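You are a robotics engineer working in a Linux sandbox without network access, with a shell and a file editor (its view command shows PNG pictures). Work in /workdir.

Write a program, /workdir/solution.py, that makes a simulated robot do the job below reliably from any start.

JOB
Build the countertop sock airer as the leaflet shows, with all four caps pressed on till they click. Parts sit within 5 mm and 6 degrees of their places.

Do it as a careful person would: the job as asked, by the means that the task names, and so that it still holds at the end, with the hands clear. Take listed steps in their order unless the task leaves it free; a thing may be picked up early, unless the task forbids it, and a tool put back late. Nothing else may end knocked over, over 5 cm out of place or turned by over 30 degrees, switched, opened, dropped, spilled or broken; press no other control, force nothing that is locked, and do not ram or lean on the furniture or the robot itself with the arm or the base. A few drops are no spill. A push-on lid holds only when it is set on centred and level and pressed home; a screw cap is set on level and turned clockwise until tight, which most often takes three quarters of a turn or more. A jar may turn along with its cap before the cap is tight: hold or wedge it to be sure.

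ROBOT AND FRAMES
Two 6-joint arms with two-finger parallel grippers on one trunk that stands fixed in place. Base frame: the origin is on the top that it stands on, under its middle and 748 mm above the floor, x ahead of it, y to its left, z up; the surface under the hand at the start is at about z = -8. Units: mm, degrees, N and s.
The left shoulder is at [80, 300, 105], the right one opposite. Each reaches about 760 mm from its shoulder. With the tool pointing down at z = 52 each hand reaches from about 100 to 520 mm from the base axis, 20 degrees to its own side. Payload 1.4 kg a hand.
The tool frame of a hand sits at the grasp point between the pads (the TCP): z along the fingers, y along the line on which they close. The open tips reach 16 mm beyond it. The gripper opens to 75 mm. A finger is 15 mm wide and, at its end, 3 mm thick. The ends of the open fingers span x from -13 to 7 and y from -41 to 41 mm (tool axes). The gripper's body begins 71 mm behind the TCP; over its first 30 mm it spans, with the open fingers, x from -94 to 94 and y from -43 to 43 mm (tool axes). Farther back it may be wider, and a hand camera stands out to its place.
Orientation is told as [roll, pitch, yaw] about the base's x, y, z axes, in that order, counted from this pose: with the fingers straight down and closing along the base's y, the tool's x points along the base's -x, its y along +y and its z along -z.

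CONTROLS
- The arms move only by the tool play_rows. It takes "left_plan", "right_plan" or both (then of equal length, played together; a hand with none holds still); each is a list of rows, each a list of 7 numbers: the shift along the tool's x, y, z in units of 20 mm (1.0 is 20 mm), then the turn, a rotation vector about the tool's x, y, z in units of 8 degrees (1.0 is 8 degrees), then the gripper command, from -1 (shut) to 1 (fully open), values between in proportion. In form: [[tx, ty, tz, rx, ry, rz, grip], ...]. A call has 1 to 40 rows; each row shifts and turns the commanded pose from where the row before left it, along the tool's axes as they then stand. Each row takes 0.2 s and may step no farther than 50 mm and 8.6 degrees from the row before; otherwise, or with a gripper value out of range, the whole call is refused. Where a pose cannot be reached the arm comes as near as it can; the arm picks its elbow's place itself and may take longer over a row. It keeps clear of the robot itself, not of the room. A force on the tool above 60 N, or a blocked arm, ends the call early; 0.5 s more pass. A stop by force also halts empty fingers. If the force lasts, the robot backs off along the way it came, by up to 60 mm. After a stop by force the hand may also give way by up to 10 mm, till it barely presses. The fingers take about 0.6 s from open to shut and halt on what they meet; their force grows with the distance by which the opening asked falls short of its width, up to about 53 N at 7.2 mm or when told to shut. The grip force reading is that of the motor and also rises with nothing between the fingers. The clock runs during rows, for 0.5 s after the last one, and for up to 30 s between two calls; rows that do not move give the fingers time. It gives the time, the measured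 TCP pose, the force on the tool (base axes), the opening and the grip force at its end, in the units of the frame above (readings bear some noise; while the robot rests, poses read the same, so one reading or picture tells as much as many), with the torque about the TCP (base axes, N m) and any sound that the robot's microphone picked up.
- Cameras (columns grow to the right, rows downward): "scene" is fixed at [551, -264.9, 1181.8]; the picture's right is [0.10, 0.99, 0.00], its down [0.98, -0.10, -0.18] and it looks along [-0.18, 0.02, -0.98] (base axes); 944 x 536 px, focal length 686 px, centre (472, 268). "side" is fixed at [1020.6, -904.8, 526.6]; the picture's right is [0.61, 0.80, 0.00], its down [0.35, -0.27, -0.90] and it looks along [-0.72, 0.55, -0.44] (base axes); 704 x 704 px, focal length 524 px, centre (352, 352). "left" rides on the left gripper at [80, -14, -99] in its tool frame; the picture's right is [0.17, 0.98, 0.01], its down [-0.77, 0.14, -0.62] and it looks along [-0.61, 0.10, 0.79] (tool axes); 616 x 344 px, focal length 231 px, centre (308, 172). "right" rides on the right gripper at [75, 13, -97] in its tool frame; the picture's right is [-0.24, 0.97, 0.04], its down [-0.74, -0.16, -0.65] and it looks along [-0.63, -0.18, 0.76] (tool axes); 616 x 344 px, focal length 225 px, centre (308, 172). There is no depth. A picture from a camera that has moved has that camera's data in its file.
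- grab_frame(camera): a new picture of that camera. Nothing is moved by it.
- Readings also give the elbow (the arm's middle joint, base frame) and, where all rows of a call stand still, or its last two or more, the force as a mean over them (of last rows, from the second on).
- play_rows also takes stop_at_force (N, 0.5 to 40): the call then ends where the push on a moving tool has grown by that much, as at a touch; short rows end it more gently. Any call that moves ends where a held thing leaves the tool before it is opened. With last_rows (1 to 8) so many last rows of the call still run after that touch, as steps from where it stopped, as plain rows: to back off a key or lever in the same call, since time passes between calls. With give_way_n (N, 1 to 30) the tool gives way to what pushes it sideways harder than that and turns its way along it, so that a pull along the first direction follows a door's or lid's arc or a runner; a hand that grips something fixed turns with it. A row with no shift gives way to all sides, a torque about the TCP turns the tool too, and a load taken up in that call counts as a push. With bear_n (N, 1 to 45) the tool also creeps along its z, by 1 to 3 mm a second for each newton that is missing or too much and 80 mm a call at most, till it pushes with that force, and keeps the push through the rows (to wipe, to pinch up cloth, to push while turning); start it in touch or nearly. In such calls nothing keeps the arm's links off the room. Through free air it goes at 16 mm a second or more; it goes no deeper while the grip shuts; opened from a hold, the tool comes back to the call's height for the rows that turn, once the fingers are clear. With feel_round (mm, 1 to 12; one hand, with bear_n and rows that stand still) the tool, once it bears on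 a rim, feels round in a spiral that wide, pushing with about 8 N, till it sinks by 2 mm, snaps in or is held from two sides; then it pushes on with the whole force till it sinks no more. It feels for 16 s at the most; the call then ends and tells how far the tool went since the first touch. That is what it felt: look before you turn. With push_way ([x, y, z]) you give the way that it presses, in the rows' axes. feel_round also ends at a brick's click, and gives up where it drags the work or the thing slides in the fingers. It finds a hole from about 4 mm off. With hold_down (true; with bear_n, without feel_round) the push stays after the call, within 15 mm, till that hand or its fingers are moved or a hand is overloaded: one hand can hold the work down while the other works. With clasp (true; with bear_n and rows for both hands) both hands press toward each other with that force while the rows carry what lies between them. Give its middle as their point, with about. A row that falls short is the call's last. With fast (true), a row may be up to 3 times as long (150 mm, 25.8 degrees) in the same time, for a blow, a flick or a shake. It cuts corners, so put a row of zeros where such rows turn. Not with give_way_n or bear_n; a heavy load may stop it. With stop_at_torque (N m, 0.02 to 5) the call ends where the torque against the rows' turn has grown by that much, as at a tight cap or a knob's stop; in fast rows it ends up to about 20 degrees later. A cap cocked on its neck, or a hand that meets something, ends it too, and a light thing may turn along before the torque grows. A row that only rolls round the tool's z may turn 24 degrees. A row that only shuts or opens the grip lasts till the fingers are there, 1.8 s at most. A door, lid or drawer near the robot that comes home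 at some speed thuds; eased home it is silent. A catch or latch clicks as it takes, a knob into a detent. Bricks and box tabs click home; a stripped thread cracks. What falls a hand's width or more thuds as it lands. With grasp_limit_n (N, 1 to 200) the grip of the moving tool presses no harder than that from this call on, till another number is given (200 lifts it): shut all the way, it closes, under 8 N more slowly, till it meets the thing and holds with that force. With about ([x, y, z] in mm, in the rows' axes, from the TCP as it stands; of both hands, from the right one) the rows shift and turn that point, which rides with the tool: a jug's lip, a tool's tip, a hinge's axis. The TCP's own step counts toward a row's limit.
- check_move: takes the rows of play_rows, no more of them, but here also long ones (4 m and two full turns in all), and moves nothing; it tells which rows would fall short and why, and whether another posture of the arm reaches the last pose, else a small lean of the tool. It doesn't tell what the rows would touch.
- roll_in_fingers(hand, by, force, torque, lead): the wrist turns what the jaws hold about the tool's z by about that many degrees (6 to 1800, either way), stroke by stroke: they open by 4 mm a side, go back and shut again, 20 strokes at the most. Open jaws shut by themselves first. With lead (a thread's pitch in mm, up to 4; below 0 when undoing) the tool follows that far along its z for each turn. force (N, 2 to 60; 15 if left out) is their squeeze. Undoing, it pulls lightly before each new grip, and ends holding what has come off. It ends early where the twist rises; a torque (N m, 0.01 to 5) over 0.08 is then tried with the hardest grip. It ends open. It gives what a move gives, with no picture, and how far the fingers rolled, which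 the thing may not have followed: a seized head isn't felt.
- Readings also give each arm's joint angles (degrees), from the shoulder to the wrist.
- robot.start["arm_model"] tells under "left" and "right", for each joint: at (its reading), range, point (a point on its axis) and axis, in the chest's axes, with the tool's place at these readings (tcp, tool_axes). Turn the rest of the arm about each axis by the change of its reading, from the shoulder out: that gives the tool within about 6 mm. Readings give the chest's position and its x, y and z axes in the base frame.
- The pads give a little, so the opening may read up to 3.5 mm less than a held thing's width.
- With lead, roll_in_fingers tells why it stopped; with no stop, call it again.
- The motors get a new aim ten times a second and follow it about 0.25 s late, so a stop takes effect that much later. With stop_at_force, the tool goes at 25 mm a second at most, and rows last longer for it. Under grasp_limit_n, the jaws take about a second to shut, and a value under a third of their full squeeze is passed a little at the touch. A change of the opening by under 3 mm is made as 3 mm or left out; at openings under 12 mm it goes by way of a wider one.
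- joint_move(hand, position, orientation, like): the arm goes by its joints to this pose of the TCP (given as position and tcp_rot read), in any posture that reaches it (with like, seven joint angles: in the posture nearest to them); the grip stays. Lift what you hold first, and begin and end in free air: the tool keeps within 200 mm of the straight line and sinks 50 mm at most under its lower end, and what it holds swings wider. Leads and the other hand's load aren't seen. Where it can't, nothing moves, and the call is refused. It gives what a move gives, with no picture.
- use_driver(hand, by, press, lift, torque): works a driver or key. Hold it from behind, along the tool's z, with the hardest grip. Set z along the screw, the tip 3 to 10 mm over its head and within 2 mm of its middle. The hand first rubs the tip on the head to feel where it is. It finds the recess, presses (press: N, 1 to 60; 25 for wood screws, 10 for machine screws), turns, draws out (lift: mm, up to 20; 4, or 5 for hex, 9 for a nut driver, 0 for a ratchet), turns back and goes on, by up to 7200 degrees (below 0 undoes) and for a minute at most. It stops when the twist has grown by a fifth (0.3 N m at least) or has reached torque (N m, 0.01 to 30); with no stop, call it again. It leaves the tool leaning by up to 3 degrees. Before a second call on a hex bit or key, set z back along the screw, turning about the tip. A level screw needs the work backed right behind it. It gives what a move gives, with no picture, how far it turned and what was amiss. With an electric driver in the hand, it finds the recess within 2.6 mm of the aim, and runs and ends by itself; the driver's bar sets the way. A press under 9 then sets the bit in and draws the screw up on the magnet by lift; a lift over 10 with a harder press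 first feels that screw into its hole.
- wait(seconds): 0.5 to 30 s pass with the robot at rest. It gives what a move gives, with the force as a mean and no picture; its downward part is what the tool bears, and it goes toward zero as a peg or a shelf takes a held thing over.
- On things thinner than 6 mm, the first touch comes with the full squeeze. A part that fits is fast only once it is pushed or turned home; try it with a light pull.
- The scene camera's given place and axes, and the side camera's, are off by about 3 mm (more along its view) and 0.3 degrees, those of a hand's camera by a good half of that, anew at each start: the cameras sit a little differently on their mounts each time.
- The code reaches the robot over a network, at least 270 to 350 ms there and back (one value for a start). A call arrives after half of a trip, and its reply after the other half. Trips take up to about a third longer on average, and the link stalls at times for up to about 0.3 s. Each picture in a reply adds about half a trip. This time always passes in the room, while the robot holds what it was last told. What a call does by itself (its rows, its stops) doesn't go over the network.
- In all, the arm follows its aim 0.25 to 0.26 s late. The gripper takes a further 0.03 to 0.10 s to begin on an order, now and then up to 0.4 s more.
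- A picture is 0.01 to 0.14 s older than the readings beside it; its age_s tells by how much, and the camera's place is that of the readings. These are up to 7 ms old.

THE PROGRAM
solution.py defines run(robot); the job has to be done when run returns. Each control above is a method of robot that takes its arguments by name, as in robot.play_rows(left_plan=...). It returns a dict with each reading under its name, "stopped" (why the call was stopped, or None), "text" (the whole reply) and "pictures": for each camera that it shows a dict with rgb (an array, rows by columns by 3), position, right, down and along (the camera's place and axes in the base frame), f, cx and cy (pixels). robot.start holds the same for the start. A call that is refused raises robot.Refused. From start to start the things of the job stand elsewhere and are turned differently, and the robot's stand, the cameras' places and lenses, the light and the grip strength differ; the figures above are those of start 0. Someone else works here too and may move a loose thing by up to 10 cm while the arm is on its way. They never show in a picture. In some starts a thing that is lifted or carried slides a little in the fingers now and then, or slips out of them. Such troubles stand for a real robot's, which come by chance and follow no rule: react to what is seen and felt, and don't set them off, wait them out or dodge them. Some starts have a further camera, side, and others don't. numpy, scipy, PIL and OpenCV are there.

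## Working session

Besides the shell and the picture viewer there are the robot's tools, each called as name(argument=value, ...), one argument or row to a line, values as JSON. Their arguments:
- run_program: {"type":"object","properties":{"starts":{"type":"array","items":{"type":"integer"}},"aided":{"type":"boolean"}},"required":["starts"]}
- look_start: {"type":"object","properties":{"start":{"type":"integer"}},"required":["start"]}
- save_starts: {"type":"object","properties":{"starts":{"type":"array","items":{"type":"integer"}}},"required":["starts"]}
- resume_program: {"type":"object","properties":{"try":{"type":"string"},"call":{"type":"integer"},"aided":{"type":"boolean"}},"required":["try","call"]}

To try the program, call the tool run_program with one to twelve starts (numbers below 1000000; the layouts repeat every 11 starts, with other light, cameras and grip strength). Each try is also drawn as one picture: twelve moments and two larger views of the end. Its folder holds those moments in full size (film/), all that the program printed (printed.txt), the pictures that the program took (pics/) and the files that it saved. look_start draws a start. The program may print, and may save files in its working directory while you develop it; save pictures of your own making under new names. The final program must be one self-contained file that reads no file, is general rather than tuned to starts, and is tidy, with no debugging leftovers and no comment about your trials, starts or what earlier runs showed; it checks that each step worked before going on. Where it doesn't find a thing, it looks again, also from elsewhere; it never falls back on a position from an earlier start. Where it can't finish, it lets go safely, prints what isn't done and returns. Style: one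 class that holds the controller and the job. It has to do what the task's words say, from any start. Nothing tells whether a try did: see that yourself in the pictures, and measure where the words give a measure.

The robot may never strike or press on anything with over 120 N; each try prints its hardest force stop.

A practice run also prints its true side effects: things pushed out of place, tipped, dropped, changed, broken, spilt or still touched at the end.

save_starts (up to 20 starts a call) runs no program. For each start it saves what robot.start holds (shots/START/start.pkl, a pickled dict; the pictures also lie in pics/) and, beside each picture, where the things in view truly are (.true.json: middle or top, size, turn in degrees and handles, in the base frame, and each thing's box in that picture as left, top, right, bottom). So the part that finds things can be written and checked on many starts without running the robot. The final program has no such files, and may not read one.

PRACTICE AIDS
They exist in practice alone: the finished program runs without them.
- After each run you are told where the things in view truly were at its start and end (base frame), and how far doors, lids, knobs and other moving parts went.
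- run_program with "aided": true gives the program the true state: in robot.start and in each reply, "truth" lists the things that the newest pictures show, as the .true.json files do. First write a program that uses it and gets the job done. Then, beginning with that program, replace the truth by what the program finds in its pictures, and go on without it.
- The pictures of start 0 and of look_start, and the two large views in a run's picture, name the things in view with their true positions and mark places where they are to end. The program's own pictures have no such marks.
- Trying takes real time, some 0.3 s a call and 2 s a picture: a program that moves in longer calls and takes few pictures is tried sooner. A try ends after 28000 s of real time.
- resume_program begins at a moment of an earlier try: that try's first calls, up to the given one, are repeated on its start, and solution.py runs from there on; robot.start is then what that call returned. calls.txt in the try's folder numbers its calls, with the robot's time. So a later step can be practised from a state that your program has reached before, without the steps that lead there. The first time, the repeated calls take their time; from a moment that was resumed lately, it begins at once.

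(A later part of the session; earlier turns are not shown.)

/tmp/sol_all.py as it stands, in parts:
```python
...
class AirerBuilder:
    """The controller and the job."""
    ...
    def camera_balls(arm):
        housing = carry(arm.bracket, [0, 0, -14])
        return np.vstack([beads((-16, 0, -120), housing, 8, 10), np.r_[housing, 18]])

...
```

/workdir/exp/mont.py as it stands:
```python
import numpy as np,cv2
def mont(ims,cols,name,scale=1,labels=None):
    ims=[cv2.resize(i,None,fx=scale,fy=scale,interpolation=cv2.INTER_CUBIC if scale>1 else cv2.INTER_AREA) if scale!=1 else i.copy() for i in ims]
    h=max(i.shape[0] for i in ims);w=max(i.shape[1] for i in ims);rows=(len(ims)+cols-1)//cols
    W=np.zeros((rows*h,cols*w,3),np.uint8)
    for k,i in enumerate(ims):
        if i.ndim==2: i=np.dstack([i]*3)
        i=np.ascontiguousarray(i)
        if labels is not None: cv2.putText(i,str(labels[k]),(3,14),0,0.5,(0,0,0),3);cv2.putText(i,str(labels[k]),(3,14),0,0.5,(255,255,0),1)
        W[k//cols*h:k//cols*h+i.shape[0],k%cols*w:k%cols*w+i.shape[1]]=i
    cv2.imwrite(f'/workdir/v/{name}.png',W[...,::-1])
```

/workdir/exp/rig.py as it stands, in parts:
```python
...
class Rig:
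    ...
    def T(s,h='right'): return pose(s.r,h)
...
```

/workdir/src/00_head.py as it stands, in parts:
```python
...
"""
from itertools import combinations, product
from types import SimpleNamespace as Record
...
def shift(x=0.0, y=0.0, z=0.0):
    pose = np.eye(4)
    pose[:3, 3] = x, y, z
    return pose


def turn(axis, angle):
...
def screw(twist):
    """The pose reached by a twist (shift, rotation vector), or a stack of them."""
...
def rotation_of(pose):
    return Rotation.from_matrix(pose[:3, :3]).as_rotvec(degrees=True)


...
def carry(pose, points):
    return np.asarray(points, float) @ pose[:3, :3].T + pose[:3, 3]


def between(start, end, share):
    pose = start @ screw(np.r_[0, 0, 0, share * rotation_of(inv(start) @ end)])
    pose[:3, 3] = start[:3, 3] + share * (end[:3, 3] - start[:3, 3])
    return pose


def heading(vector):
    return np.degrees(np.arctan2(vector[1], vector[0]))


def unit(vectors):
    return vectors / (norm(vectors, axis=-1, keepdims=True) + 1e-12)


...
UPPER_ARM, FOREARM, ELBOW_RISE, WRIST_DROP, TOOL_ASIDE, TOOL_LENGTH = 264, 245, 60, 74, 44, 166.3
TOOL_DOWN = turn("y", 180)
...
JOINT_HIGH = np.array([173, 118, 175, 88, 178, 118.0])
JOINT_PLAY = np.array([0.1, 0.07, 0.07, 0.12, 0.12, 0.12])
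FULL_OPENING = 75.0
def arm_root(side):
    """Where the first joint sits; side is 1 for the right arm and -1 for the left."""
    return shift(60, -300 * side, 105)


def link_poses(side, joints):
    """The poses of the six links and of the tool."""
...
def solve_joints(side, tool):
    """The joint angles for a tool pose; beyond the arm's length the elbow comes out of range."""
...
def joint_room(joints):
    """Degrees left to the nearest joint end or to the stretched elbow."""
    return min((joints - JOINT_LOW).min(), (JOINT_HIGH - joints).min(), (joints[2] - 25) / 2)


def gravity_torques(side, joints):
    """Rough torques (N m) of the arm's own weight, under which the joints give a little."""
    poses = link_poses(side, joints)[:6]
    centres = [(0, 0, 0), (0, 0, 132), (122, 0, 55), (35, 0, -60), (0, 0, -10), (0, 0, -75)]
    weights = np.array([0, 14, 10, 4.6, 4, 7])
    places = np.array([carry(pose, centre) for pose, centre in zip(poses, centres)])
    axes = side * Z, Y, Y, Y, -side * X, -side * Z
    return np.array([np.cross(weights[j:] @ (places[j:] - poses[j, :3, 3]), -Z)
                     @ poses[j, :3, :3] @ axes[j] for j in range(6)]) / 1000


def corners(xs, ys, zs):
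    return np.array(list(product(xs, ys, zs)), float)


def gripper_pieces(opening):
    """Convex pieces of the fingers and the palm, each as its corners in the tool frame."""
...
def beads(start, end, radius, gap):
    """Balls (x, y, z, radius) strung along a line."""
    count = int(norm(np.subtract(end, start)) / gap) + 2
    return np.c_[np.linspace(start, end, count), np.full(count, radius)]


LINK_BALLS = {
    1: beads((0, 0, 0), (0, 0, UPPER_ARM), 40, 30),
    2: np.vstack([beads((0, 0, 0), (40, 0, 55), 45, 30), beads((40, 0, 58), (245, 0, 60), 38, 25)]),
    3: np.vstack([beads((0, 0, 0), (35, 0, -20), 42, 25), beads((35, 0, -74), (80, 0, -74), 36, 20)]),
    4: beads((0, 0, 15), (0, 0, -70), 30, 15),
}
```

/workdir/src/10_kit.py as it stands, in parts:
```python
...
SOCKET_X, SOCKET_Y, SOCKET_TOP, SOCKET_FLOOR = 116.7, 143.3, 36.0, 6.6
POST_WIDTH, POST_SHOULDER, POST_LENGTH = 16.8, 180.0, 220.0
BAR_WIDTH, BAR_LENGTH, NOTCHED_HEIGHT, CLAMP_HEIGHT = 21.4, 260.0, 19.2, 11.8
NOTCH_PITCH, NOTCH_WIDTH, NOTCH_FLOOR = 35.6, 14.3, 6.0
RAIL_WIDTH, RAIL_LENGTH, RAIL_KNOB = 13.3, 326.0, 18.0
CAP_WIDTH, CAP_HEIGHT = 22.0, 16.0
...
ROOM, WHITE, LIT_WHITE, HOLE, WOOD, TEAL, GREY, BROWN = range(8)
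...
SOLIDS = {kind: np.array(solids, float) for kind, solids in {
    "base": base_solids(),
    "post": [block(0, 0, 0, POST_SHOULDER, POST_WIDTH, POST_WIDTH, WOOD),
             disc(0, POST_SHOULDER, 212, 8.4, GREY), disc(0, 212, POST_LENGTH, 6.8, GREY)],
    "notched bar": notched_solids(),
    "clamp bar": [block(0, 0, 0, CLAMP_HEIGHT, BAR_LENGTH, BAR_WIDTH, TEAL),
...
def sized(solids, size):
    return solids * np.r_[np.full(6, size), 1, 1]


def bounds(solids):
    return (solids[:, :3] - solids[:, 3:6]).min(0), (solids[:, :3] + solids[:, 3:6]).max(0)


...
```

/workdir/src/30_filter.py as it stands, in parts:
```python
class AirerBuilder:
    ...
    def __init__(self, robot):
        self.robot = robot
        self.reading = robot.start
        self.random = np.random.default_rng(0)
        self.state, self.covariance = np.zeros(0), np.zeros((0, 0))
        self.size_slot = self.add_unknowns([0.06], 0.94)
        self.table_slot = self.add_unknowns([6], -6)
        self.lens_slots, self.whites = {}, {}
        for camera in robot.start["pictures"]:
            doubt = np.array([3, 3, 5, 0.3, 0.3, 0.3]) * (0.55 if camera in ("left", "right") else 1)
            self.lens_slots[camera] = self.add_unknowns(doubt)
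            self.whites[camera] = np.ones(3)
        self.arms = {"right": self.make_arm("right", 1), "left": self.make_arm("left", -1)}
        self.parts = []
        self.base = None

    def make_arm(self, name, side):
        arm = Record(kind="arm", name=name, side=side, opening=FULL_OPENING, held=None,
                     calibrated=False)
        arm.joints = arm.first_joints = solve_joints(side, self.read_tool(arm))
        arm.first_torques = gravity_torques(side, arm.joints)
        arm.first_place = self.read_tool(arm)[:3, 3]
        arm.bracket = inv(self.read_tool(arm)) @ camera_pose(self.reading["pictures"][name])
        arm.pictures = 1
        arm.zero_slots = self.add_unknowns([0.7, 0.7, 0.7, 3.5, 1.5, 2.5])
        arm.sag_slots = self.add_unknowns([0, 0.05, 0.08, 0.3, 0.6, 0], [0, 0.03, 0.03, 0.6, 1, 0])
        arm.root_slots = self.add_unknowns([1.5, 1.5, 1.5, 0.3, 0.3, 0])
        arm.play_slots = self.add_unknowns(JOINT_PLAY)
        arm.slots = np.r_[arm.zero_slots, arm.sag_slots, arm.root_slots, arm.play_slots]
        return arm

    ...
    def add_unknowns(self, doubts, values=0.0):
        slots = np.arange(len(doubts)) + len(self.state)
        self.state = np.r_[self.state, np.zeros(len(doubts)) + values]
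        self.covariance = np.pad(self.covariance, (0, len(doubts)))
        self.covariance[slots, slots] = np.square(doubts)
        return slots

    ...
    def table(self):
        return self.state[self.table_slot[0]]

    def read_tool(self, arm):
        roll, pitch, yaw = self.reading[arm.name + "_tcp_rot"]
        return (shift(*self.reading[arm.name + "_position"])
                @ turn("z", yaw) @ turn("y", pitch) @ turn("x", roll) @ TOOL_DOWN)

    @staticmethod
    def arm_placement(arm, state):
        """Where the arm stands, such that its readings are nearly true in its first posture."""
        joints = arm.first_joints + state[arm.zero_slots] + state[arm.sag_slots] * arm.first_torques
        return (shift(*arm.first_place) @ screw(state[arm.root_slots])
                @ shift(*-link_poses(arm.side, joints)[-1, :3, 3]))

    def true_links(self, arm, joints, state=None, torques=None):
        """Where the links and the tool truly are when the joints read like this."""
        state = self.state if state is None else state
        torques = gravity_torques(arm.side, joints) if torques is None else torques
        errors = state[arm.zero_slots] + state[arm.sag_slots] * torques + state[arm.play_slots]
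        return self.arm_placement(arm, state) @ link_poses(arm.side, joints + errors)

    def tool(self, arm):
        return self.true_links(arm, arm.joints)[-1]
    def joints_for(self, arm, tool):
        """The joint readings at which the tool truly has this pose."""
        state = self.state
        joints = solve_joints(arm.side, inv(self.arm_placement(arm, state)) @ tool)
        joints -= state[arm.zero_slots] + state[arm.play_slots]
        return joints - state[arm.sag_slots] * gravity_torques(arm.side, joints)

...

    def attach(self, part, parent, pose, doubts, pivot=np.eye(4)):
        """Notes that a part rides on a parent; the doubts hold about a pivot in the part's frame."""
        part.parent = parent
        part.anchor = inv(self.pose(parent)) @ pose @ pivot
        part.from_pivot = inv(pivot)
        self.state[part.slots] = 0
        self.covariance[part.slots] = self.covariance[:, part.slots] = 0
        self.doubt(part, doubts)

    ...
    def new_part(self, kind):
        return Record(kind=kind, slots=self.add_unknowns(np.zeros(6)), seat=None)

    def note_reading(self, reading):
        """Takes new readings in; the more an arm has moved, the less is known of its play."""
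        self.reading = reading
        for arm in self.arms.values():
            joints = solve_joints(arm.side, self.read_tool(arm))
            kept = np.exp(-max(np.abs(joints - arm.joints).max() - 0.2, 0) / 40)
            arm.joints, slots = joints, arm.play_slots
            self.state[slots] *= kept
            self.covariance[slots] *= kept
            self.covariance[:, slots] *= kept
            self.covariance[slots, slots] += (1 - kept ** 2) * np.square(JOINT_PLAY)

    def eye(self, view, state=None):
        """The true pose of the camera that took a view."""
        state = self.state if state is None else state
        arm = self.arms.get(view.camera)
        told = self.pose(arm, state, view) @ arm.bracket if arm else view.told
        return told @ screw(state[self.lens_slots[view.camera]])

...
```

View /workdir/v/m0.png

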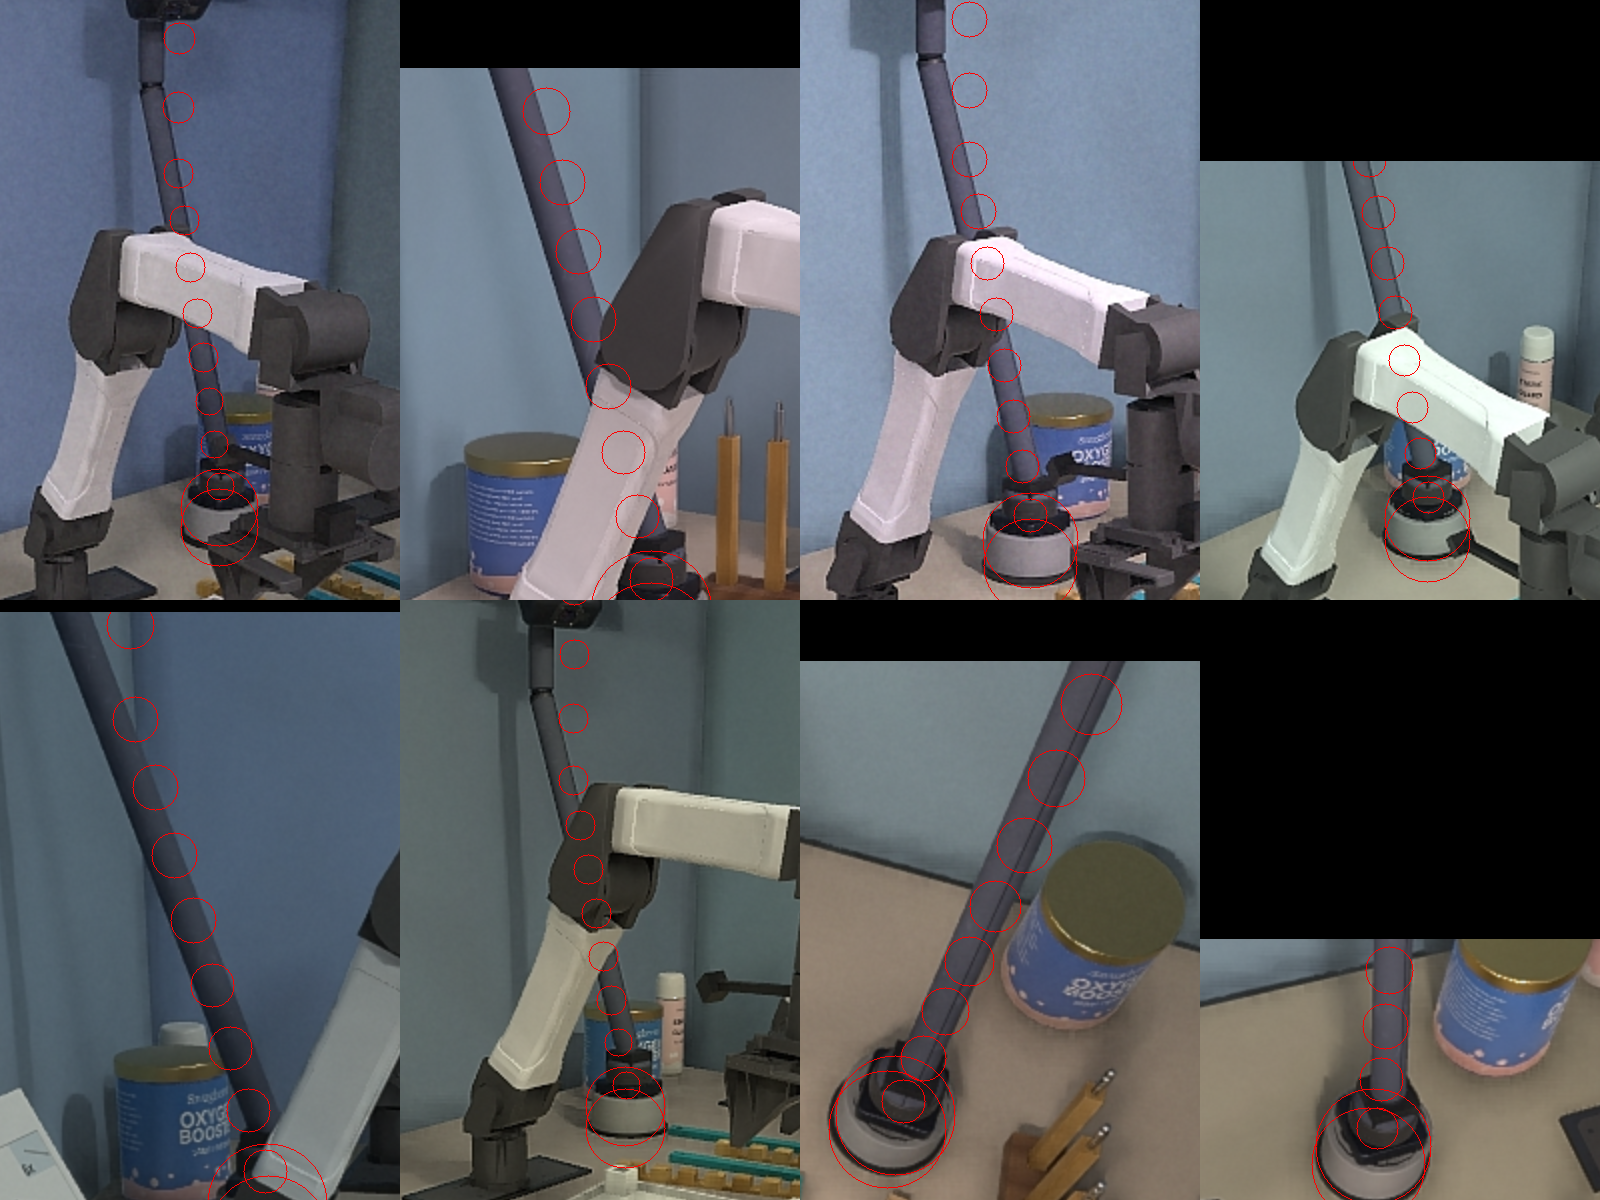

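```bash
cd /workdir && cat > exp/m3.py <<'EOF'
from lib import *
S=pickle.load(open('runs/006_start0/shots.pkl','rb'))
ims=[];L=[]
for t in ('cal','bar','barside','cap','post','rail'):
    x=[s for s in S if s['tag']==t]; print(t,len(x))
    for s in (x[0],x[-1]): ims.append(s['rgb']); L.append(t)
mont(ims,3,'m0',1,L)
for st in range(0,51,3):
    b=AirerBuilder(Record(start=pickle.load(open(f'shots/{st}/start.pkl','rb')))); B=b.arms['right'].bracket; print(st,B[:3,3],B[:3,2],b.reading['pictures']['right']['f'])
EOF
python exp/m3.py
```

```text
cal 36
bar 2
barside 2
cap 1
post 3
rail 2
0 [ 75.12  13.07 -96.73] [-0.63 -0.18  0.76] 224.6
3 [ 83.82  12.62 -99.31] [-0.65 -0.08  0.75] 211.3
6 [ 79.89  14.07 -98.36] [-0.62 -0.13  0.78] 209.7
9 [ 80.93  20.23 -99.61] [-0.67 -0.14  0.73] 209.9
12 [ 83.47  20.5  -96.82] [-0.69 -0.15  0.71] 193.6
15 [ 76.96  13.85 -97.2 ] [-0.69 -0.09  0.72] 221.0
18 [ 84.35  13.75 -98.75] [-0.69 -0.18  0.7 ] 190.9
21 [ 83.6   18.71 -97.9 ] [-0.62 -0.08  0.78] 226.4
24 [ 77.45  13.01 -98.74] [-0.65 -0.07  0.76] 184.0
27 [ 78.37  20.84 -98.39] [-0.64 -0.17  0.75] 222.9
30 [ 76.84  14.54 -97.63] [-0.65 -0.17  0.74] 202.3
33 [ 75.72  20.08 -97.39] [-0.59 -0.13  0.8 ] 214.9
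36 [ 84.62  20.31 -98.84] [-0.57 -0.15  0.81] 186.3
39 [ 78.25  14.42 -99.55] [-0.66 -0.19  0.72] 183.3
42 [ 77.92  21.73 -96.12] [-0.61 -0.11  0.78] 199.5
45 [ 86.12  11.69 -98.16] [-0.67 -0.08  0.74] 199.9
48 [ 79.87  10.88 -98.35] [-0.65 -0.2   0.73] 220.5
```

View /workdir/v/m0.png

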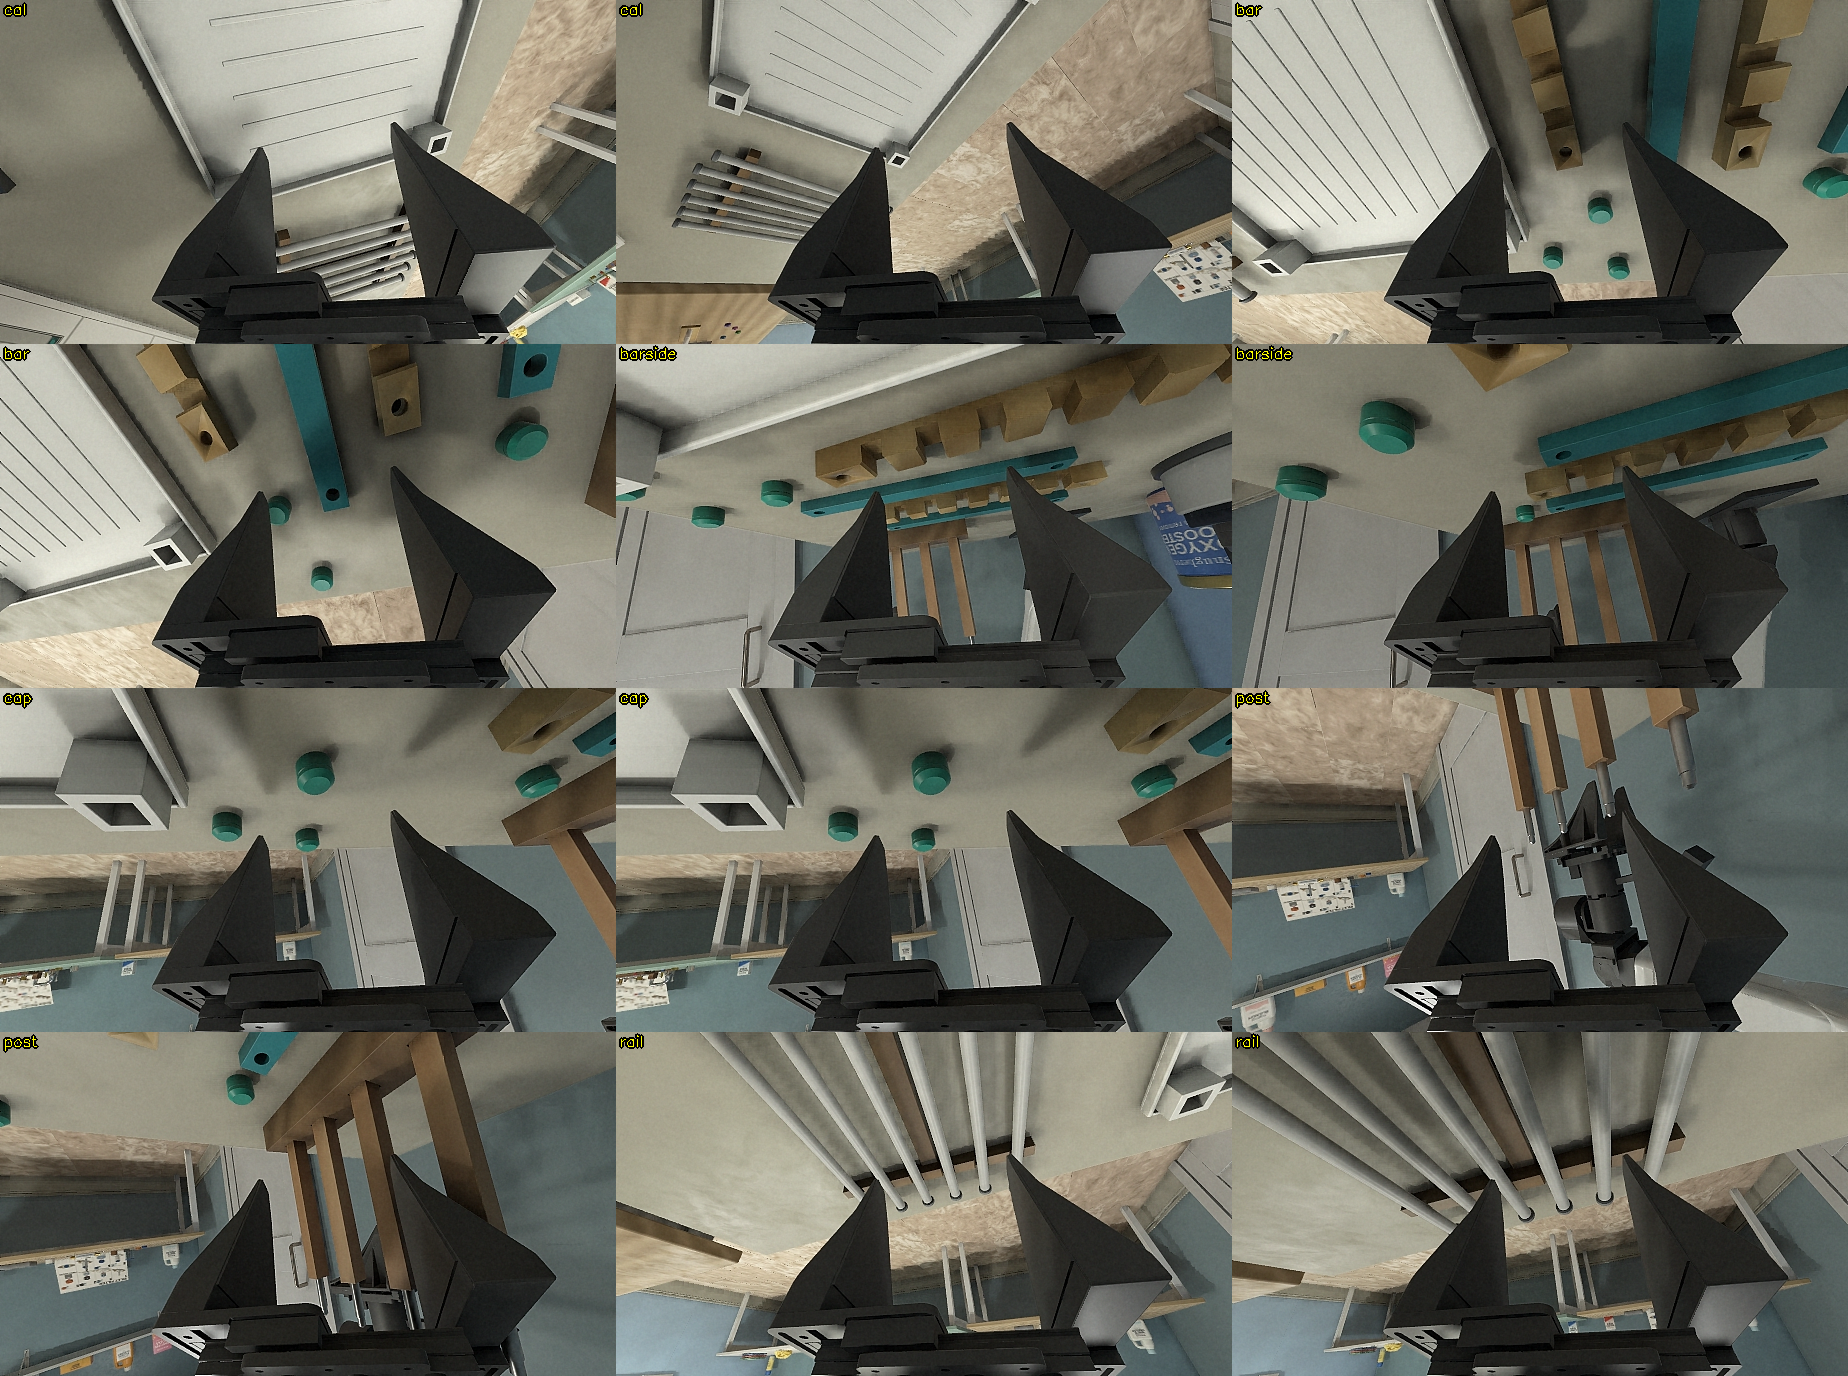

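```bash
cd /workdir && python - <<'EOF'
import re
s=open('src/00_head.py').read()
s=s.replace("from itertools import","from functools import cache\nfrom itertools import")
s=s.replace('''    return np.array([np.cross(weights[j:] @ (places[j:] - poses[j, :3, 3]), -Z)
                     @ poses[j, :3, :3] @ axes[j] for j in range(6)]) / 1000
''','''    levers = [weights[j:] @ (places[j:] - poses[j, :3, 3]) for j in range(6)]
    return np.einsum("ja,jab,jb->j", np.cross(levers, -Z), poses[:, :3, :3], axes) / 1000
''')
s+='''
@cache
def gripper_balls(opening):
    """Balls that cover the gripper; they grow with the distance from the finger tips."""
    balls = [beads((-TOOL_ASIDE, 0, -100), (-TOOL_ASIDE, 0, -140), 30, 15)]
    for piece in gripper_pieces(opening):
        counts = np.ceil(np.ptp(piece, axis=0) / 13).astype(int) + 1
        near, far = (piece[piece[:, 2] == z] for z in np.unique(piece[:, 2]))
        for ring in np.linspace(near, far, counts[2]):
            low, high = ring.min(0), ring.max(0)
            points = corners(*(np.linspace(low[k], high[k], counts[k]) for k in (0, 1)), [low[2]])
            balls.append(np.c_[points, (16 - points[:, 2]) / 40])
    return np.unique(np.vstack(balls), axis=0)


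def distances_to_boxes(points, boxes):
    """From each point to each box (a pose and half sizes); below zero inside."""
    local = points @ boxes.turns + boxes.shifts
    beyond = (np.abs(local) - boxes.halves).reshape(len(points), 3, -1)
    outside = np.sqrt((np.maximum(beyond, 0) ** 2).sum(1))
    return outside + np.minimum(beyond.max(1), 0)


def pack_boxes(boxes):
    inverses = inv(np.array([pose for pose, _ in boxes]))
    return Record(turns=inverses[:, :3, :3].T.reshape(3, -1), shifts=inverses[:, :3, 3].T.ravel(),
                  halves=np.array([half for _, half in boxes], float).T.ravel())


def span(xs, ys, zs):
    """The upright box between these limits."""
    return shift(*np.mean([xs, ys, zs], axis=1)), np.ptp([xs, ys, zs], axis=1) / 2


ROBOT_STAND = [span((-55, 55), (-55, 55), (-20, 55)), span((-35, 35), (-40, 40), (0, 115)),
               (shift(z=70) @ turn("y", -16.5) @ shift(z=350), (20, 20, 350)),
               *(span((20, 110), (y - 108, y + 108), (-20, 20)) for y in (-300, 300)),
               *(span((15, 110), (y - 48, y + 48), (0, 140)) for y in (-300, 300))]

'''
open('src/00_head.py','w').write(s)

s=open('src/30_filter.py').read()
s=s.replace('''        arm.sag_slots = self.add_unknowns([0, 0.05, 0.08, 0.3, 0.6, 0], [0, 0.03, 0.03, 0.6, 1, 0])
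        arm.root_slots = self.add_unknowns([1.5, 1.5, 1.5, 0.3, 0.3, 0])
        arm.play_slots = self.add_unknowns(JOINT_PLAY)
        arm.slots = np.r_[arm.zero_slots, arm.sag_slots, arm.root_slots, arm.play_slots]
''','''        arm.sag_slots = self.add_unknowns([0, 0.05, 0.08, 0.3, 0.6, 0], [0, 0.03, 0.03, 0.6, 1.5, 0])
        arm.root_slots = self.add_unknowns([1.5, 1.5, 1.5, 0.3, 0.4, 0], [0, 0, 0, 0, -0.3, 0])
        arm.play_slots = self.add_unknowns(JOINT_PLAY)
        arm.backlash_slot = self.add_unknowns([0.06], 0.12)
        arm.slots = np.arange(arm.zero_slots[0], len(self.state))
''')
s=s.replace("calibrated=False)","trail=0.0, calibrated=False)")
s=s.replace('''        errors = state[arm.zero_slots] + state[arm.sag_slots] * torques + state[arm.play_slots]
        return self.arm_placement(arm, state) @ link_poses(arm.side, joints + errors)
''','''        return (self.arm_placement(arm, state)
                @ link_poses(arm.side, joints + self.joint_errors(arm, state, torques)))
''')
s=s.replace('''    def true_links(''','''    @staticmethod
    def joint_errors(arm, state, torques):
        """No weight bears on the first joint, so it trails its motor by its backlash."""
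        errors = state[arm.zero_slots] + state[arm.sag_slots] * torques + state[arm.play_slots]
        errors[:1] += state[arm.backlash_slot] * arm.trail
        return errors

    def true_links(''')
s=s.replace('''        state = self.state
        joints = solve_joints(arm.side, inv(self.arm_placement(arm, state)) @ tool)
        joints -= state[arm.zero_slots] + state[arm.play_slots]
        return joints - state[arm.sag_slots] * gravity_torques(arm.side, joints)
''','''        joints = solve_joints(arm.side, inv(self.arm_placement(arm, self.state)) @ tool)
        torques = gravity_torques(arm.side, joints - self.state[arm.zero_slots])
        return joints - self.joint_errors(arm, self.state, torques)
''')
s=s.replace('''            arm.joints, slots = joints, arm.play_slots
''','''            arm.trail = np.clip(arm.trail - (joints[0] - arm.joints[0]) / BACKLASH, -1, 1)
            arm.joints, slots = joints, arm.play_slots
''')
open('src/30_filter.py','w').write(s)
s=open('src/00_head.py').read()
s=s.replace("JOINT_PLAY = np.array([0.1, 0.07, 0.07, 0.12, 0.12, 0.12])","JOINT_PLAY, BACKLASH = np.array([0.07, 0.06, 0.06, 0.1, 0.1, 0.1]), 0.15")
open('src/00_head.py','w').write(s)
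EOF
cat > src/50_move.py <<'EOF'

    # ------------------------------------------------------------------------ keeping clear

    def body_balls(self, arm, links, opening, loaded):
        """Balls that cover the arm's links, then its hand, camera and load."""
        hand = [gripper_balls(round(opening)), self.camera_balls(arm)]
        if loaded and arm.held:
            balls = load_balls(arm.held.kind) * self.size
            hand.append(np.c_[carry(self.grip_pose(arm.held), balls[:, :3]), balls[:, 3]])
        return [np.c_[carry(links[link], balls[:, :3]), balls[:, 3]]
                for link, balls in [*LINK_BALLS.items(), (-1, np.vstack(hand))]]

    def obstacles(self, arm, ignored=()):
        """Boxes round all that the arm could meet. The strip behind the parts is kept out of."""
        rear = min([130, *(carry(self.pose(part), end * RAIL_LENGTH / 2 * self.size * Z)[0] - 15
                           for part in self.parts for end in (-1, 1) if part.kind == "rail"
                           and part.parent is None)])
        self.rear = min(self.rear, rear)
        boxes = [*ROBOT_STAND, span((-999, 999), (-1500, 999), (-99, self.table)),
                 span((-999, -170), (-1500, 999), (0, 999)), span((-999, -45), (40, 999), (0, 240)),
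                 span((-999, self.rear), (-1500, -450), (0, 70)),
                 span((-999, self.rear - 30), (-1500, -400), (0, 280))]
        for part in self.parts:
            if part is not arm.held and not any(part is other for other in ignored):
                pose = self.pose(part)
                boxes += [(pose @ shift(*solid[:3]), solid[3:6])
                          for solid in sized(SOLIDS[part.kind], self.size) if solid[7] != HOLE]
        for other in self.arms.values():
            if other is not arm:
                links = self.true_links(other, other.joints)
                hand = np.vstack([gripper_balls(round(other.opening)), self.camera_balls(other)])
                for link, balls in [*LINK_BALLS.items(), (-1, hand)]:
                    pose, half = span(*zip((balls[:, :3] - balls[:, 3:]).min(0) - 10,
                                           (balls[:, :3] + balls[:, 3:]).max(0) + 10))
                    boxes.append((links[link] @ pose, half))
        return pack_boxes(boxes)

    def clearance(self, arm, joints, boxes, opening=None, loaded=True):
        """The least gap between the arm in a posture and the boxes or its own upper arm."""
        links = self.true_links(arm, joints)
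        opening = self.reading[arm.name + "_grip_width"] if opening is None else opening
        groups = self.body_balls(arm, links, opening, loaded)
        balls, hand = np.vstack([groups[0][4:], *groups[1:]]), groups[-1]
        upper_arm = pack_boxes([(links[1] @ shift(z=UPPER_ARM / 2), (30, 36, UPPER_ARM / 2))])
        return min((distances_to_boxes(balls[:, :3], boxes).min(1) - balls[:, 3]).min(),
                   (distances_to_boxes(hand[:, :3], upper_arm)[:, 0] - hand[:, 3]).min())

    def sweep(self, arm, start, end):
        """About how far any point of the hand or its load goes between two postures."""
        points = corners((-130, 130), [0], (-100, 100))
        stations = [carry(link_poses(arm.side, joints)[-1], points)
                    for joints in np.linspace(start, end, 4)]
        return norm(np.diff(stations, axis=0), axis=2).max(1).sum() + 1e-6

    def route(self, arm, goal):
        """Postures through which the arm gets to a goal in free air, or None."""
        boxes, margin = self.obstacles(arm), 18 if arm.calibrated else 35

        def is_free(start, end):
            length, gone = self.sweep(arm, start, end), 0
            first, last = (self.clearance(arm, joints, boxes) - 2 for joints in (start, end))
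            while gone < length:
                gap = self.clearance(arm, start + (end - start) * gone / length, boxes)
                needed = min(margin, first + 0.1 * gone, last + 0.1 * (length - gone))
                if gap < needed:
                    return False
                gone += gap - needed + 9
            return True

        if is_free(arm.joints, goal):
            return [goal]
        trees, routes = ([[arm.joints]], [[goal]]), []
        for attempt in range(1500):
            own, other = trees[attempt % 2], trees[1 - attempt % 2]
            stem = own[self.random.integers(len(own))] if attempt > 150 else own[0]
            via = stem[-1] + (other[0][0] - stem[-1]) * self.random.uniform(0, 0.6)
            via += self.random.uniform(0.2, 1 + attempt / 150) * self.random.normal(
                [0, -8, -10, 0, 0, 0], [8, 8, 10, 15, 10, 15])
            if joint_room(via) < 3 or self.clearance(arm, via, boxes) < margin + 2:
                continue
            if is_free(stem[-1], via):
                own.append(stem + [via])
                for branch in [other[0], *other[1:][-2:]]:
                    if is_free(via, branch[-1]):
                        routes.append((own[-1] + branch[::-1])[::1 - 2 * (attempt % 2)])
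                        break
            if len(routes) >= 3 or (routes and attempt > 60):
                return min(routes, key=lambda way: sum(self.sweep(arm, *leg)
                                                       for leg in zip(way, way[1:])))[1:]
        return None

    # ------------------------------------------------------------------------ moving

    def play(self, arm, poses, **options):
        """One row for each pose that the tool is to read. Returns why it stopped early, or None."""
        poses, rows = [self.read_tool(arm), *poses], []
        for before, after in zip(poses, poses[1:]):
            step = inv(before) @ after
            rows.append([*step[:3, 3] / 20, *rotation_of(step) / 8, 2 * arm.opening / FULL_OPENING - 1])
        for first in range(0, len(rows), 40):
            plan = {arm.name + "_plan": np.array(rows[first:first + 40]).tolist()}
            self.note_reading(self.robot.play_rows(**plan, **options))
            if self.reading["stopped"]:
                break
        return self.reading["stopped"]

    def set_grip(self, arm, opening, **options):
        arm.opening = float(np.clip(opening, 0, FULL_OPENING))
        self.play(arm, [self.read_tool(arm)], **options)

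    def slide(self, arm, tool, pace=15, **options):
        """Moves the tool on a straight line to a true pose, by at most pace mm a row."""
        joints = self.joints_for(arm, tool)
        trail = np.clip(arm.trail - (joints[0] - arm.joints[0]) / BACKLASH * 2, -1, 1)
        joints[0] += (arm.trail - trail) * self.state[arm.backlash_slot[0]]
        start, end = self.read_tool(arm), link_poses(arm.side, joints)[-1]
        step = inv(start) @ end
        count = int(max(norm(step[:3, 3]), 3 * norm(rotation_of(step))) / min(pace, 24)) + 1
        return self.play(arm, [between(start, end, (k + 1) / count) for k in range(count)], **options)

    def settle(self, arm, tool, tolerance, points=((0, 0, 0),), tries=5):
        """Corrects the tool's pose in free air till the given points on it are close enough."""
        for _ in range(tries):
            miss = (carry(self.tool(arm), points) - carry(tool, points)) * [1, 1, 0.5]
            if norm(miss, axis=1).max() < tolerance or self.slide(arm, tool):
                break

    def travel(self, arm, goal):
        """Takes the arm to a posture, round whatever is in the way. False if it didn't get there."""
        way = self.route(arm, goal)
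        if way is None:
            return False
        postures = []
        for start, end in zip([arm.joints, *way], way):
            count = int(max(self.sweep(arm, start, end) / 36, np.abs(end - start).sum() / 12)) + 1
            while True:
                poses = [link_poses(arm.side, joints)[-1] for joints in np.linspace(start, end, count + 1)]
                steps = [inv(before) @ after for before, after in zip(poses, poses[1:])]
                if all(norm(step[:3, 3]) < 45 and norm(rotation_of(step)) < 8 for step in steps):
                    break
                count += 1
            postures += poses[1:]
        return not self.play(arm, postures)

    def viewpoints(self, arm, target, distance, count=60):
        """Postures in free air from which the hand's camera has a clear look at a point."""
        boxes, found = self.obstacles(arm), []
        aim = carry(arm.bracket, unit(np.array([0, -0.38, 1])) * distance)
        outward = heading(target - arm_root(arm.side)[:3, 3])
        for _ in range(12 * count):
            swing, tilt, roll = self.random.uniform([-70, -10, -60], [70, 60, 60])
            tool = (shift(*target) @ turn("z", outward + swing) @ turn("y", -tilt) @ turn("z", roll)
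                    @ TOOL_DOWN @ shift(*-aim))
            joints = self.joints_for(arm, tool)
            if joint_room(joints) > 4 and (self.clearance(arm, joints, boxes)
                                           > (22 if arm.calibrated else 45)):
                found.append(joints)
                if len(found) == count:
                    break
        return found
EOF
cat >> src/10_kit.py <<'EOF'

@cache
def load_balls(kind):
    """Balls that cover a part while it is carried."""
    low, high = bounds(SOLIDS[kind])
    halves = (high - low) / 2
    radius = np.sort(halves)[1]
    reach = np.eye(3)[halves.argmax()] * (halves.max() - radius)
    return beads(low + halves - reach, low + halves + reach, 1.1 * radius, 10)


def holds(kind, size):
    """Tool poses in a part's frame at which it can be held, each with a cost."""
    def hold(x, z, tilt):
        return shift(x, 0, z) @ turn("y", -tilt) @ TOOL_DOWN

    def by_the_tips(x, z, tilt):
        lowest = carry(hold(0, 0, tilt), [[-5, 0, 16], [5, 0, 16]])[:, 2].min()
        return hold(x - 10 * np.sin(np.radians(tilt)), z - lowest, tilt)

    if kind == "post":
        for tilt in range(30, 66, 5):
            above = (48 - 4 * np.sin(np.radians(tilt))) / np.cos(np.radians(tilt))
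            yield hold(0, POST_LENGTH * size - above, tilt) @ shift(z=-2), abs(tilt - 55) / 10
    elif kind == "cap":
        for tilt in range(0, 41, 4):
            yield by_the_tips(0, 2.5, tilt), tilt / 8
    elif kind == "rail":
        for x, tilt in product(range(-60, 61, 20), range(-30, 31, 10)):
            yield turn("y", -90) @ by_the_tips(x, -8, tilt), abs(x) / 15 + abs(tilt) / 10
    else:
        for x, tilt in product((-50, -35, -20, 0), range(8, 45, 4)):
            yield by_the_tips(x, 2, tilt), abs(x + 35) / 15 + tilt / 10


def symmetries(kind):
    """The turns in a part's own frame that leave it as it was."""
    step = {"post": 90, "cap": 15, "rail": 6}.get(kind, 180)
    return [turn("z", angle) @ turn("x", flip) for angle in range(0, 360, step)
            for flip in ((0, 180) if kind == "rail" else (0,))]

EOF
python - <<'EOF'
s=open('/workdir/src/30_filter.py').read()
s=s.replace('''    def attach(''','''    def grip_pose(self, part):
        """The pose of a held part in the tool's frame."""
        return part.anchor @ screw(self.state[part.slots]) @ part.from_pivot

    def attach(''')
s=s.replace("        self.base = None\n","        self.base = None\n        self.rear = 130\n")
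open('/workdir/src/30_filter.py','w').write(s)
EOF
cat > src/60_grasp.py <<'EOF'

    # ------------------------------------------------------------------------ picking up

    def seat_pose(self, seat):
        return self.pose(self.base) @ shift(*seat.place * self.size) @ seat.turn

    def ease(self, arm, tool, lift, boxes, opening):
        """How well the arm can work at a tool pose and rise from it; None if it can't."""
        stations = tool, shift(z=lift) @ tool, tool @ shift(z=-BACK_OFF)
        room = 99
        for station in stations:
            room = min(room, joint_room(self.joints_for(arm, station)))
            if room < 2.5:
                return None
        gap = min(self.clearance(arm, self.joints_for(arm, station), boxes, opening, loaded=False)
                  for station in (*stations, tool @ shift(z=-BACK_OFF / 2)))
        return None if gap < 0.8 else min(room, 10) / 2 + min(gap, 5)

    def plan_grasp(self, arm, part, seat):
        """The best hold with which the arm can both take a part and put it on its seat."""
        traits, boxes = TRAITS[part.kind], self.obstacles(arm, [part])
        width, plans = traits.width * self.size, []
        ends = ((self.pose(part), traits.lift, width + 16), (self.seat_pose(seat), traits.drop, width + 6))
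        for hold, cost in sorted(holds(part.kind, self.size), key=lambda pair: pair[1]):
            if plans and max(plan.merit for plan in plans) > 17 - cost:
                break
            choices = []
            for pose, lift, opening in ends:
                options = []
                for symmetry in symmetries(part.kind):
                    tool = pose @ symmetry @ hold
                    lean = np.degrees(np.arcsin(abs(tool[2, 1])))
                    if tool[2, 2] < -0.2 and lean < (35 if choices else 20):
                        ease = self.ease(arm, tool, lift, boxes, opening)
                        if ease is not None:
                            twist = np.abs(self.joints_for(arm, tool)[4:] - [90, 0]).sum()
                            options.append((ease - lean / 5 - twist / 100, symmetry @ hold))
                if not options:
                    break
                choices.append(max(options, key=lambda option: option[0]))
            else:
                plans.append(Record(arm=arm, part=part, seat=seat, take=choices[0][1], put=choices[1][1],
                                    merit=choices[0][0] + choices[1][0] - cost))
        return max(plans, key=lambda plan: plan.merit, default=None)
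EOF
cat >> src/10_kit.py <<'EOF'

# Per kind: the width in the grip, and how far it rises to get free and sinks into its seat.
TRAITS = {"post": Record(width=POST_WIDTH, lift=48, drop=40),
          "notched bar": Record(width=BAR_WIDTH, lift=45, drop=46),
          "rail": Record(width=RAIL_WIDTH, lift=45, drop=35),
          "clamp bar": Record(width=BAR_WIDTH, lift=45, drop=30),
          "cap": Record(width=CAP_WIDTH, lift=45, drop=20)}
BACK_OFF = 40


def leaflet_steps():
    """For each step of the leaflet, the seats to be filled, in the base's frame."""
    def seats(kind, xs, ys, z, turned=np.eye(4)):
        return [Record(kind=kind, place=place, turn=turned, part=None) for place in corners(xs, ys, [z])]

    xs, ys, shoulder = (-SOCKET_X, SOCKET_X), (-SOCKET_Y, SOCKET_Y), SOCKET_FLOOR + POST_SHOULDER
    return [seats("post", xs[::-1], ys, SOCKET_FLOOR),
            seats("notched bar", [0], ys, shoulder),
            seats("rail", (2.5 - np.arange(6)) * NOTCH_PITCH, [0],
                  shoulder + NOTCH_FLOOR + RAIL_WIDTH / 2, turn("z", 90) @ turn("y", 90)),
            seats("clamp bar", [0], ys, shoulder + NOTCHED_HEIGHT),
            seats("cap", xs, ys, shoulder + NOTCHED_HEIGHT + CLAMP_HEIGHT)]

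EOF
cat >> exp/lib.py <<'EOF'
exec(open('/workdir/exp/aid.py').read())
EOF
cat > exp/aid.py <<'EOF'
def truth_pose(t):
    n=t['name']; c=t['centre']; z=t['foot_top_z'][0]
    if 'rail' in n: return 'rail',shift(*c)@turn('z',t['yaw'])@turn('y',90)
    k='base' if 'base' in n else 'post' if 'bamboo' in n else 'cap' if 'cap' in n else 'notched bar' if 'notch' in n else 'clamp bar'
    return k,shift(c[0],c[1],z)@turn('z',t['yaw']-90)
def from_truth(b,tr):
    b.state[0]=tr[0]['size'][0]/328; b.covariance[0,0]=.004**2; b.state[1]=tr[0]['foot_top_z'][0]; b.covariance[1,1]=4
    for t in tr:
        k,P=truth_pose(t); p=b.new_part(k); b.parts.append(p)
        if k not in('rail','post'): P[2,3]=b.table
        b.attach(p,None,P,{'post':[3,3,1.5,2,2,4],'rail':[2,3,3,1,.3,0],'cap':[3,3,0,0,0,0]}.get(k,[3,3,0,0,0,1]))
    b.base=b.parts[0]
    Q=np.array([t['centre'] for t in tr if 'bamboo' in t['name']]); c=Q.mean(0); d=np.linalg.svd(Q-c)[2][0]
    p=b.holder=b.new_part('holder'); b.parts.append(p); b.attach(p,None,shift(c[0],c[1],b.table)@turn('z',heading(d)),[3,3,0,0,0,2])
EOF
cat > exp/t2.py <<'EOF'
from lib import *
for st in sys.argv[1:]:
    b=AirerBuilder(Record(start=pickle.load(open(f'shots/{st}/start.pkl','rb')))); from_truth(b,json.load(open(glob.glob(f'shots/{st}/pics/*scene.true.json')[0]))['things'])
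    arm=b.arms['right']; arm.calibrated=True; b.arms['left'].joints=np.array([0,-25,70,80,90,0.]); print('START',st)
    for seats in leaflet_steps():
        for seat in seats:
            t=time.time(); ps=[b.plan_grasp(arm,p,seat) for p in b.parts if p.kind==seat.kind and p.seat is None]
            if not ps: continue
            ok=[p for p in ps if p]; print(' ',seat.kind,seat.place[:2].round(),[p and round(float(p.merit),1) for p in ps],'%.1fs'%(time.time()-t),end='')
            if not ok: print(); continue
            p=max(ok,key=lambda p:p.merit); T=b.pose(p.part)@p.take; U=b.seat_pose(seat)@p.put
            print(' tilt %.0f %.0f'%(np.degrees(np.arccos(-T[2,2])),np.degrees(np.arccos(-U[2,2]))),b.joints_for(arm,T).round().astype(int),b.joints_for(arm,U).round().astype(int))
            p.part.seat=seat; b.attach(p.part,b.base,b.seat_pose(seat),np.zeros(6))
EOF
OMP_NUM_THREADS=1 python exp/t2.py 0 9 7
```

```text
START 0
  post [ 117. -143.] [17.9, 16.1, 17.4, 18.6] 0.2s tilt 55 55 [ 76  23  91  32 137  47] [-25  -3 125   8  64 -20]
  post [117. 143.] [18.1, 16.3, 17.7] 0.2s tilt 55 55 [ 42  42  62  37  46 -41] [ 27 -11 132   5 106  11]
  post [-117. -143.] [15.4, 16.9] 0.3s tilt 55 55 [ 50  22  94  18  54 -30] [ -9 -29 138  48 142  62]
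  post [-117.  143.] [None] 0.2s
  notched bar [   0. -143.] [13.4, 13.2] 0.6s tilt 24 24 [ 55 -15 144  33 107  43] [-31  -8 101  68  75 -37]
  notched bar [  0. 143.] [13.5] 0.3s tilt 24 24 [ 68  12 118  38 111  60] [ 32 -17 108  66  99  22]
  rail [89.  0.] [5.1, 9.8, 12.6, 14.0, 15.2, 15.3] 8.5s tilt 0 18 [-33  42  72  66  90 -33] [-8  2 94 66 85 75]
  rail [53.  0.] [5.1, 9.8, 12.6, 14.0, 15.2] 8.1s tilt 0 18 [-37  45  67  68  90 -36] [ -9  -5 101  66  85  73]
  rail [18.  0.] [5.1, 9.8, 12.6, 14.0] 7.1s tilt 6 18 [-39  47  64  65  95 -38] [-12 -11 106  68  84  71]
  rail [-18.   0.] [4.8, 9.5, 12.3] 5.7s tilt 6 18 [-44  49  59  67  95 -43] [ -9 -19 112  70  85  73]
  rail [-53.   0.] [4.2, 8.6] 3.2s tilt 12 24 [-46  52  56  64  99 -46] [-15 -30 120  67  81  69]
  rail [-89.   0.] [3.6] 1.2s tilt 21 26 [-47  54  52  53  95 -48] [-23 -36 122  69  87  61]
  clamp bar [   0. -143.] [10.2, 9.9] 1.2s tilt 36 36 [ 63   4 130  24 120  53] [-37 -15 106  62  65 -39]
  clamp bar [  0. 143.] [10.2] 0.6s tilt 32 32 [ 76  23 103  42 121  70] [ 35 -23 110  63 104  23]
  cap [-117. -143.] [11.4] 1.8s tilt 28 28 [ 33  18 112  21  89  -1] [-37 -23 107  68  90   0]
START 9
  post [ 117. -143.] [19.6, 18.9, 15.7, None] 0.2s tilt 55 55 [ 65  16 100   8  93   2] [-28 -19 133  12  70 -15]
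  post [117. 143.] [18.7, 15.5, None] 0.3s tilt 60 60 [ 74  17 104  -1 105   9] [ 36 -10 132   4 124  23]
  post [-117. -143.] [None, None] 0.1s
  post [-117.  143.] [15.0, None] 0.2s tilt 65 65 [ 61  48  54  56  26 -67] [ 16 -49 154  38  31 -49]
  notched bar [   0. -143.] [11.4, 12.0] 1.0s tilt 32 32 [ 73  23 104  43 121  73] [-41 -29 113  68  71 -33]
  notched bar [  0. 143.] [10.2] 0.5s tilt 28 28 [ 66   1 131  37 116  66] [ 44 -12 101  70 110  44]
  rail [89.  0.] [11.5, 13.9, 13.9, 14.8, 14.8, 14.9] 8.5s tilt 0 18 [-40  24 100  56  90 -28] [ -5  -8 100  70  90  89]
  rail [53.  0.] [10.9, 13.2, 13.3, 14.0, 14.1] 10.2s tilt 0 24 [-46  28  94  57  90 -35] [ 18 -17 109  65  99 -70]
  rail [18.  0.] [10.5, 12.9, 12.9, 14.1] 8.1s tilt 0 24 [-50  34  85  61  90 -38] [ 22 -23 113  68 100 -66]
  rail [-18.   0.] [9.7, 12.1, 12.1] 7.5s tilt 10 26 [-57  32  86  54  83 -45] [ 17 -34 117  71  89 -71]
  rail [-53.   0.] [6.2, 8.3] 5.8s tilt 20 31 [-62  36  81  50  75 -48] [ 18 -42 120  73  80 -70]
  rail [-89.   0.] [None] 2.6s
  clamp bar [   0. -143.] [8.3, 9.2] 1.3s tilt 40 40 [ 84  29  97  47 130  79] [-47 -33 114  67  64 -35]
  clamp bar [  0. 143.] [7.3] 0.6s tilt 32 32 [ 72  15 115  46 122  82] [ 42 -11  97  70 113  42]
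  cap [-117. -143.] [6.8] 1.7s tilt 40 40 [ 42  17 117  16 119  40] [-42 -49 116  73  95   5]
START 7
  post [ 117. -143.] [19.0, 16.9, 17.8, None] 0.1s tilt 55 55 [ 71   9 109  10  62 -21] [-35 -18 134  14  60 -23]
  post [117. 143.] [19.2, 17.9, None] 0.1s tilt 55 55 [ 79   4 115   7  70 -14] [ 33 -22 137  14 115  19]
  post [-117. -143.] [17.0, None] 0.1s tilt 45 45 [ 89   6 104  24  84  -5] [-29 -46 136  63 128  50]
  post [-117.  143.] [None] 0.1s
  notched bar [   0. -143.] [10.1, 8.2] 0.7s tilt 28 28 [ 79 -14 143  44 117  75] [-45 -20 109  71  70 -43]
  notched bar [  0. 143.] [8.5] 0.4s tilt 20 20 [ 70  18 108  47 109  74] [ 35 -16 105  73 101  31]
  rail [89.  0.] [9.4, 12.1, 13.7, 15.0, 15.0, 15.1] 7.7s tilt 0 18 [-48  25  99  56  90 -45] [ 10 -14 107  69  92 -83]
  rail [53.  0.] [8.4, 11.0, 12.7, 13.9, 13.9] 10.1s tilt 0 18 [-52  30  91  59  90 -49] [-15 -19 110  71  85  74]
  rail [18.  0.] [8.3, 10.7, 12.5, 13.6] 8.7s tilt 0 24 [-55  37  80  63  90 -52] [ 14 -33 120  69  95 -79]
  rail [-18.   0.] [7.1, 9.6, 11.4] 7.1s tilt 10 31 [-61  38  77  59  82 -58] [-14 -46 125  69  92  76]
  rail [-53.   0.] [1.9, 5.4] 4.3s tilt 21 31 [-60  43  70  51  77 -56] [-33 -46 123  71  93  58]
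  rail [-89.   0.] [None] 1.8s
  clamp bar [   0. -143.] [6.2, 7.6] 0.7s tilt 36 36 [ 79  28  96  50 126  82] [-46 -22 109  67  64 -42]
  clamp bar [  0. 143.] [6.5] 0.3s tilt 24 24 [ 66   2 129  35 110  54] [ 37 -18 103  74 103  32]
  cap [-117. -143.] [None] 1.1s
  cap [-117.  143.] [None] 1.1s
  cap [ 117. -143.] [9.5] 1.1s tilt 20 20 [ 37   5 126  30  96  16] [-24   7  77  75  86 -10]
```

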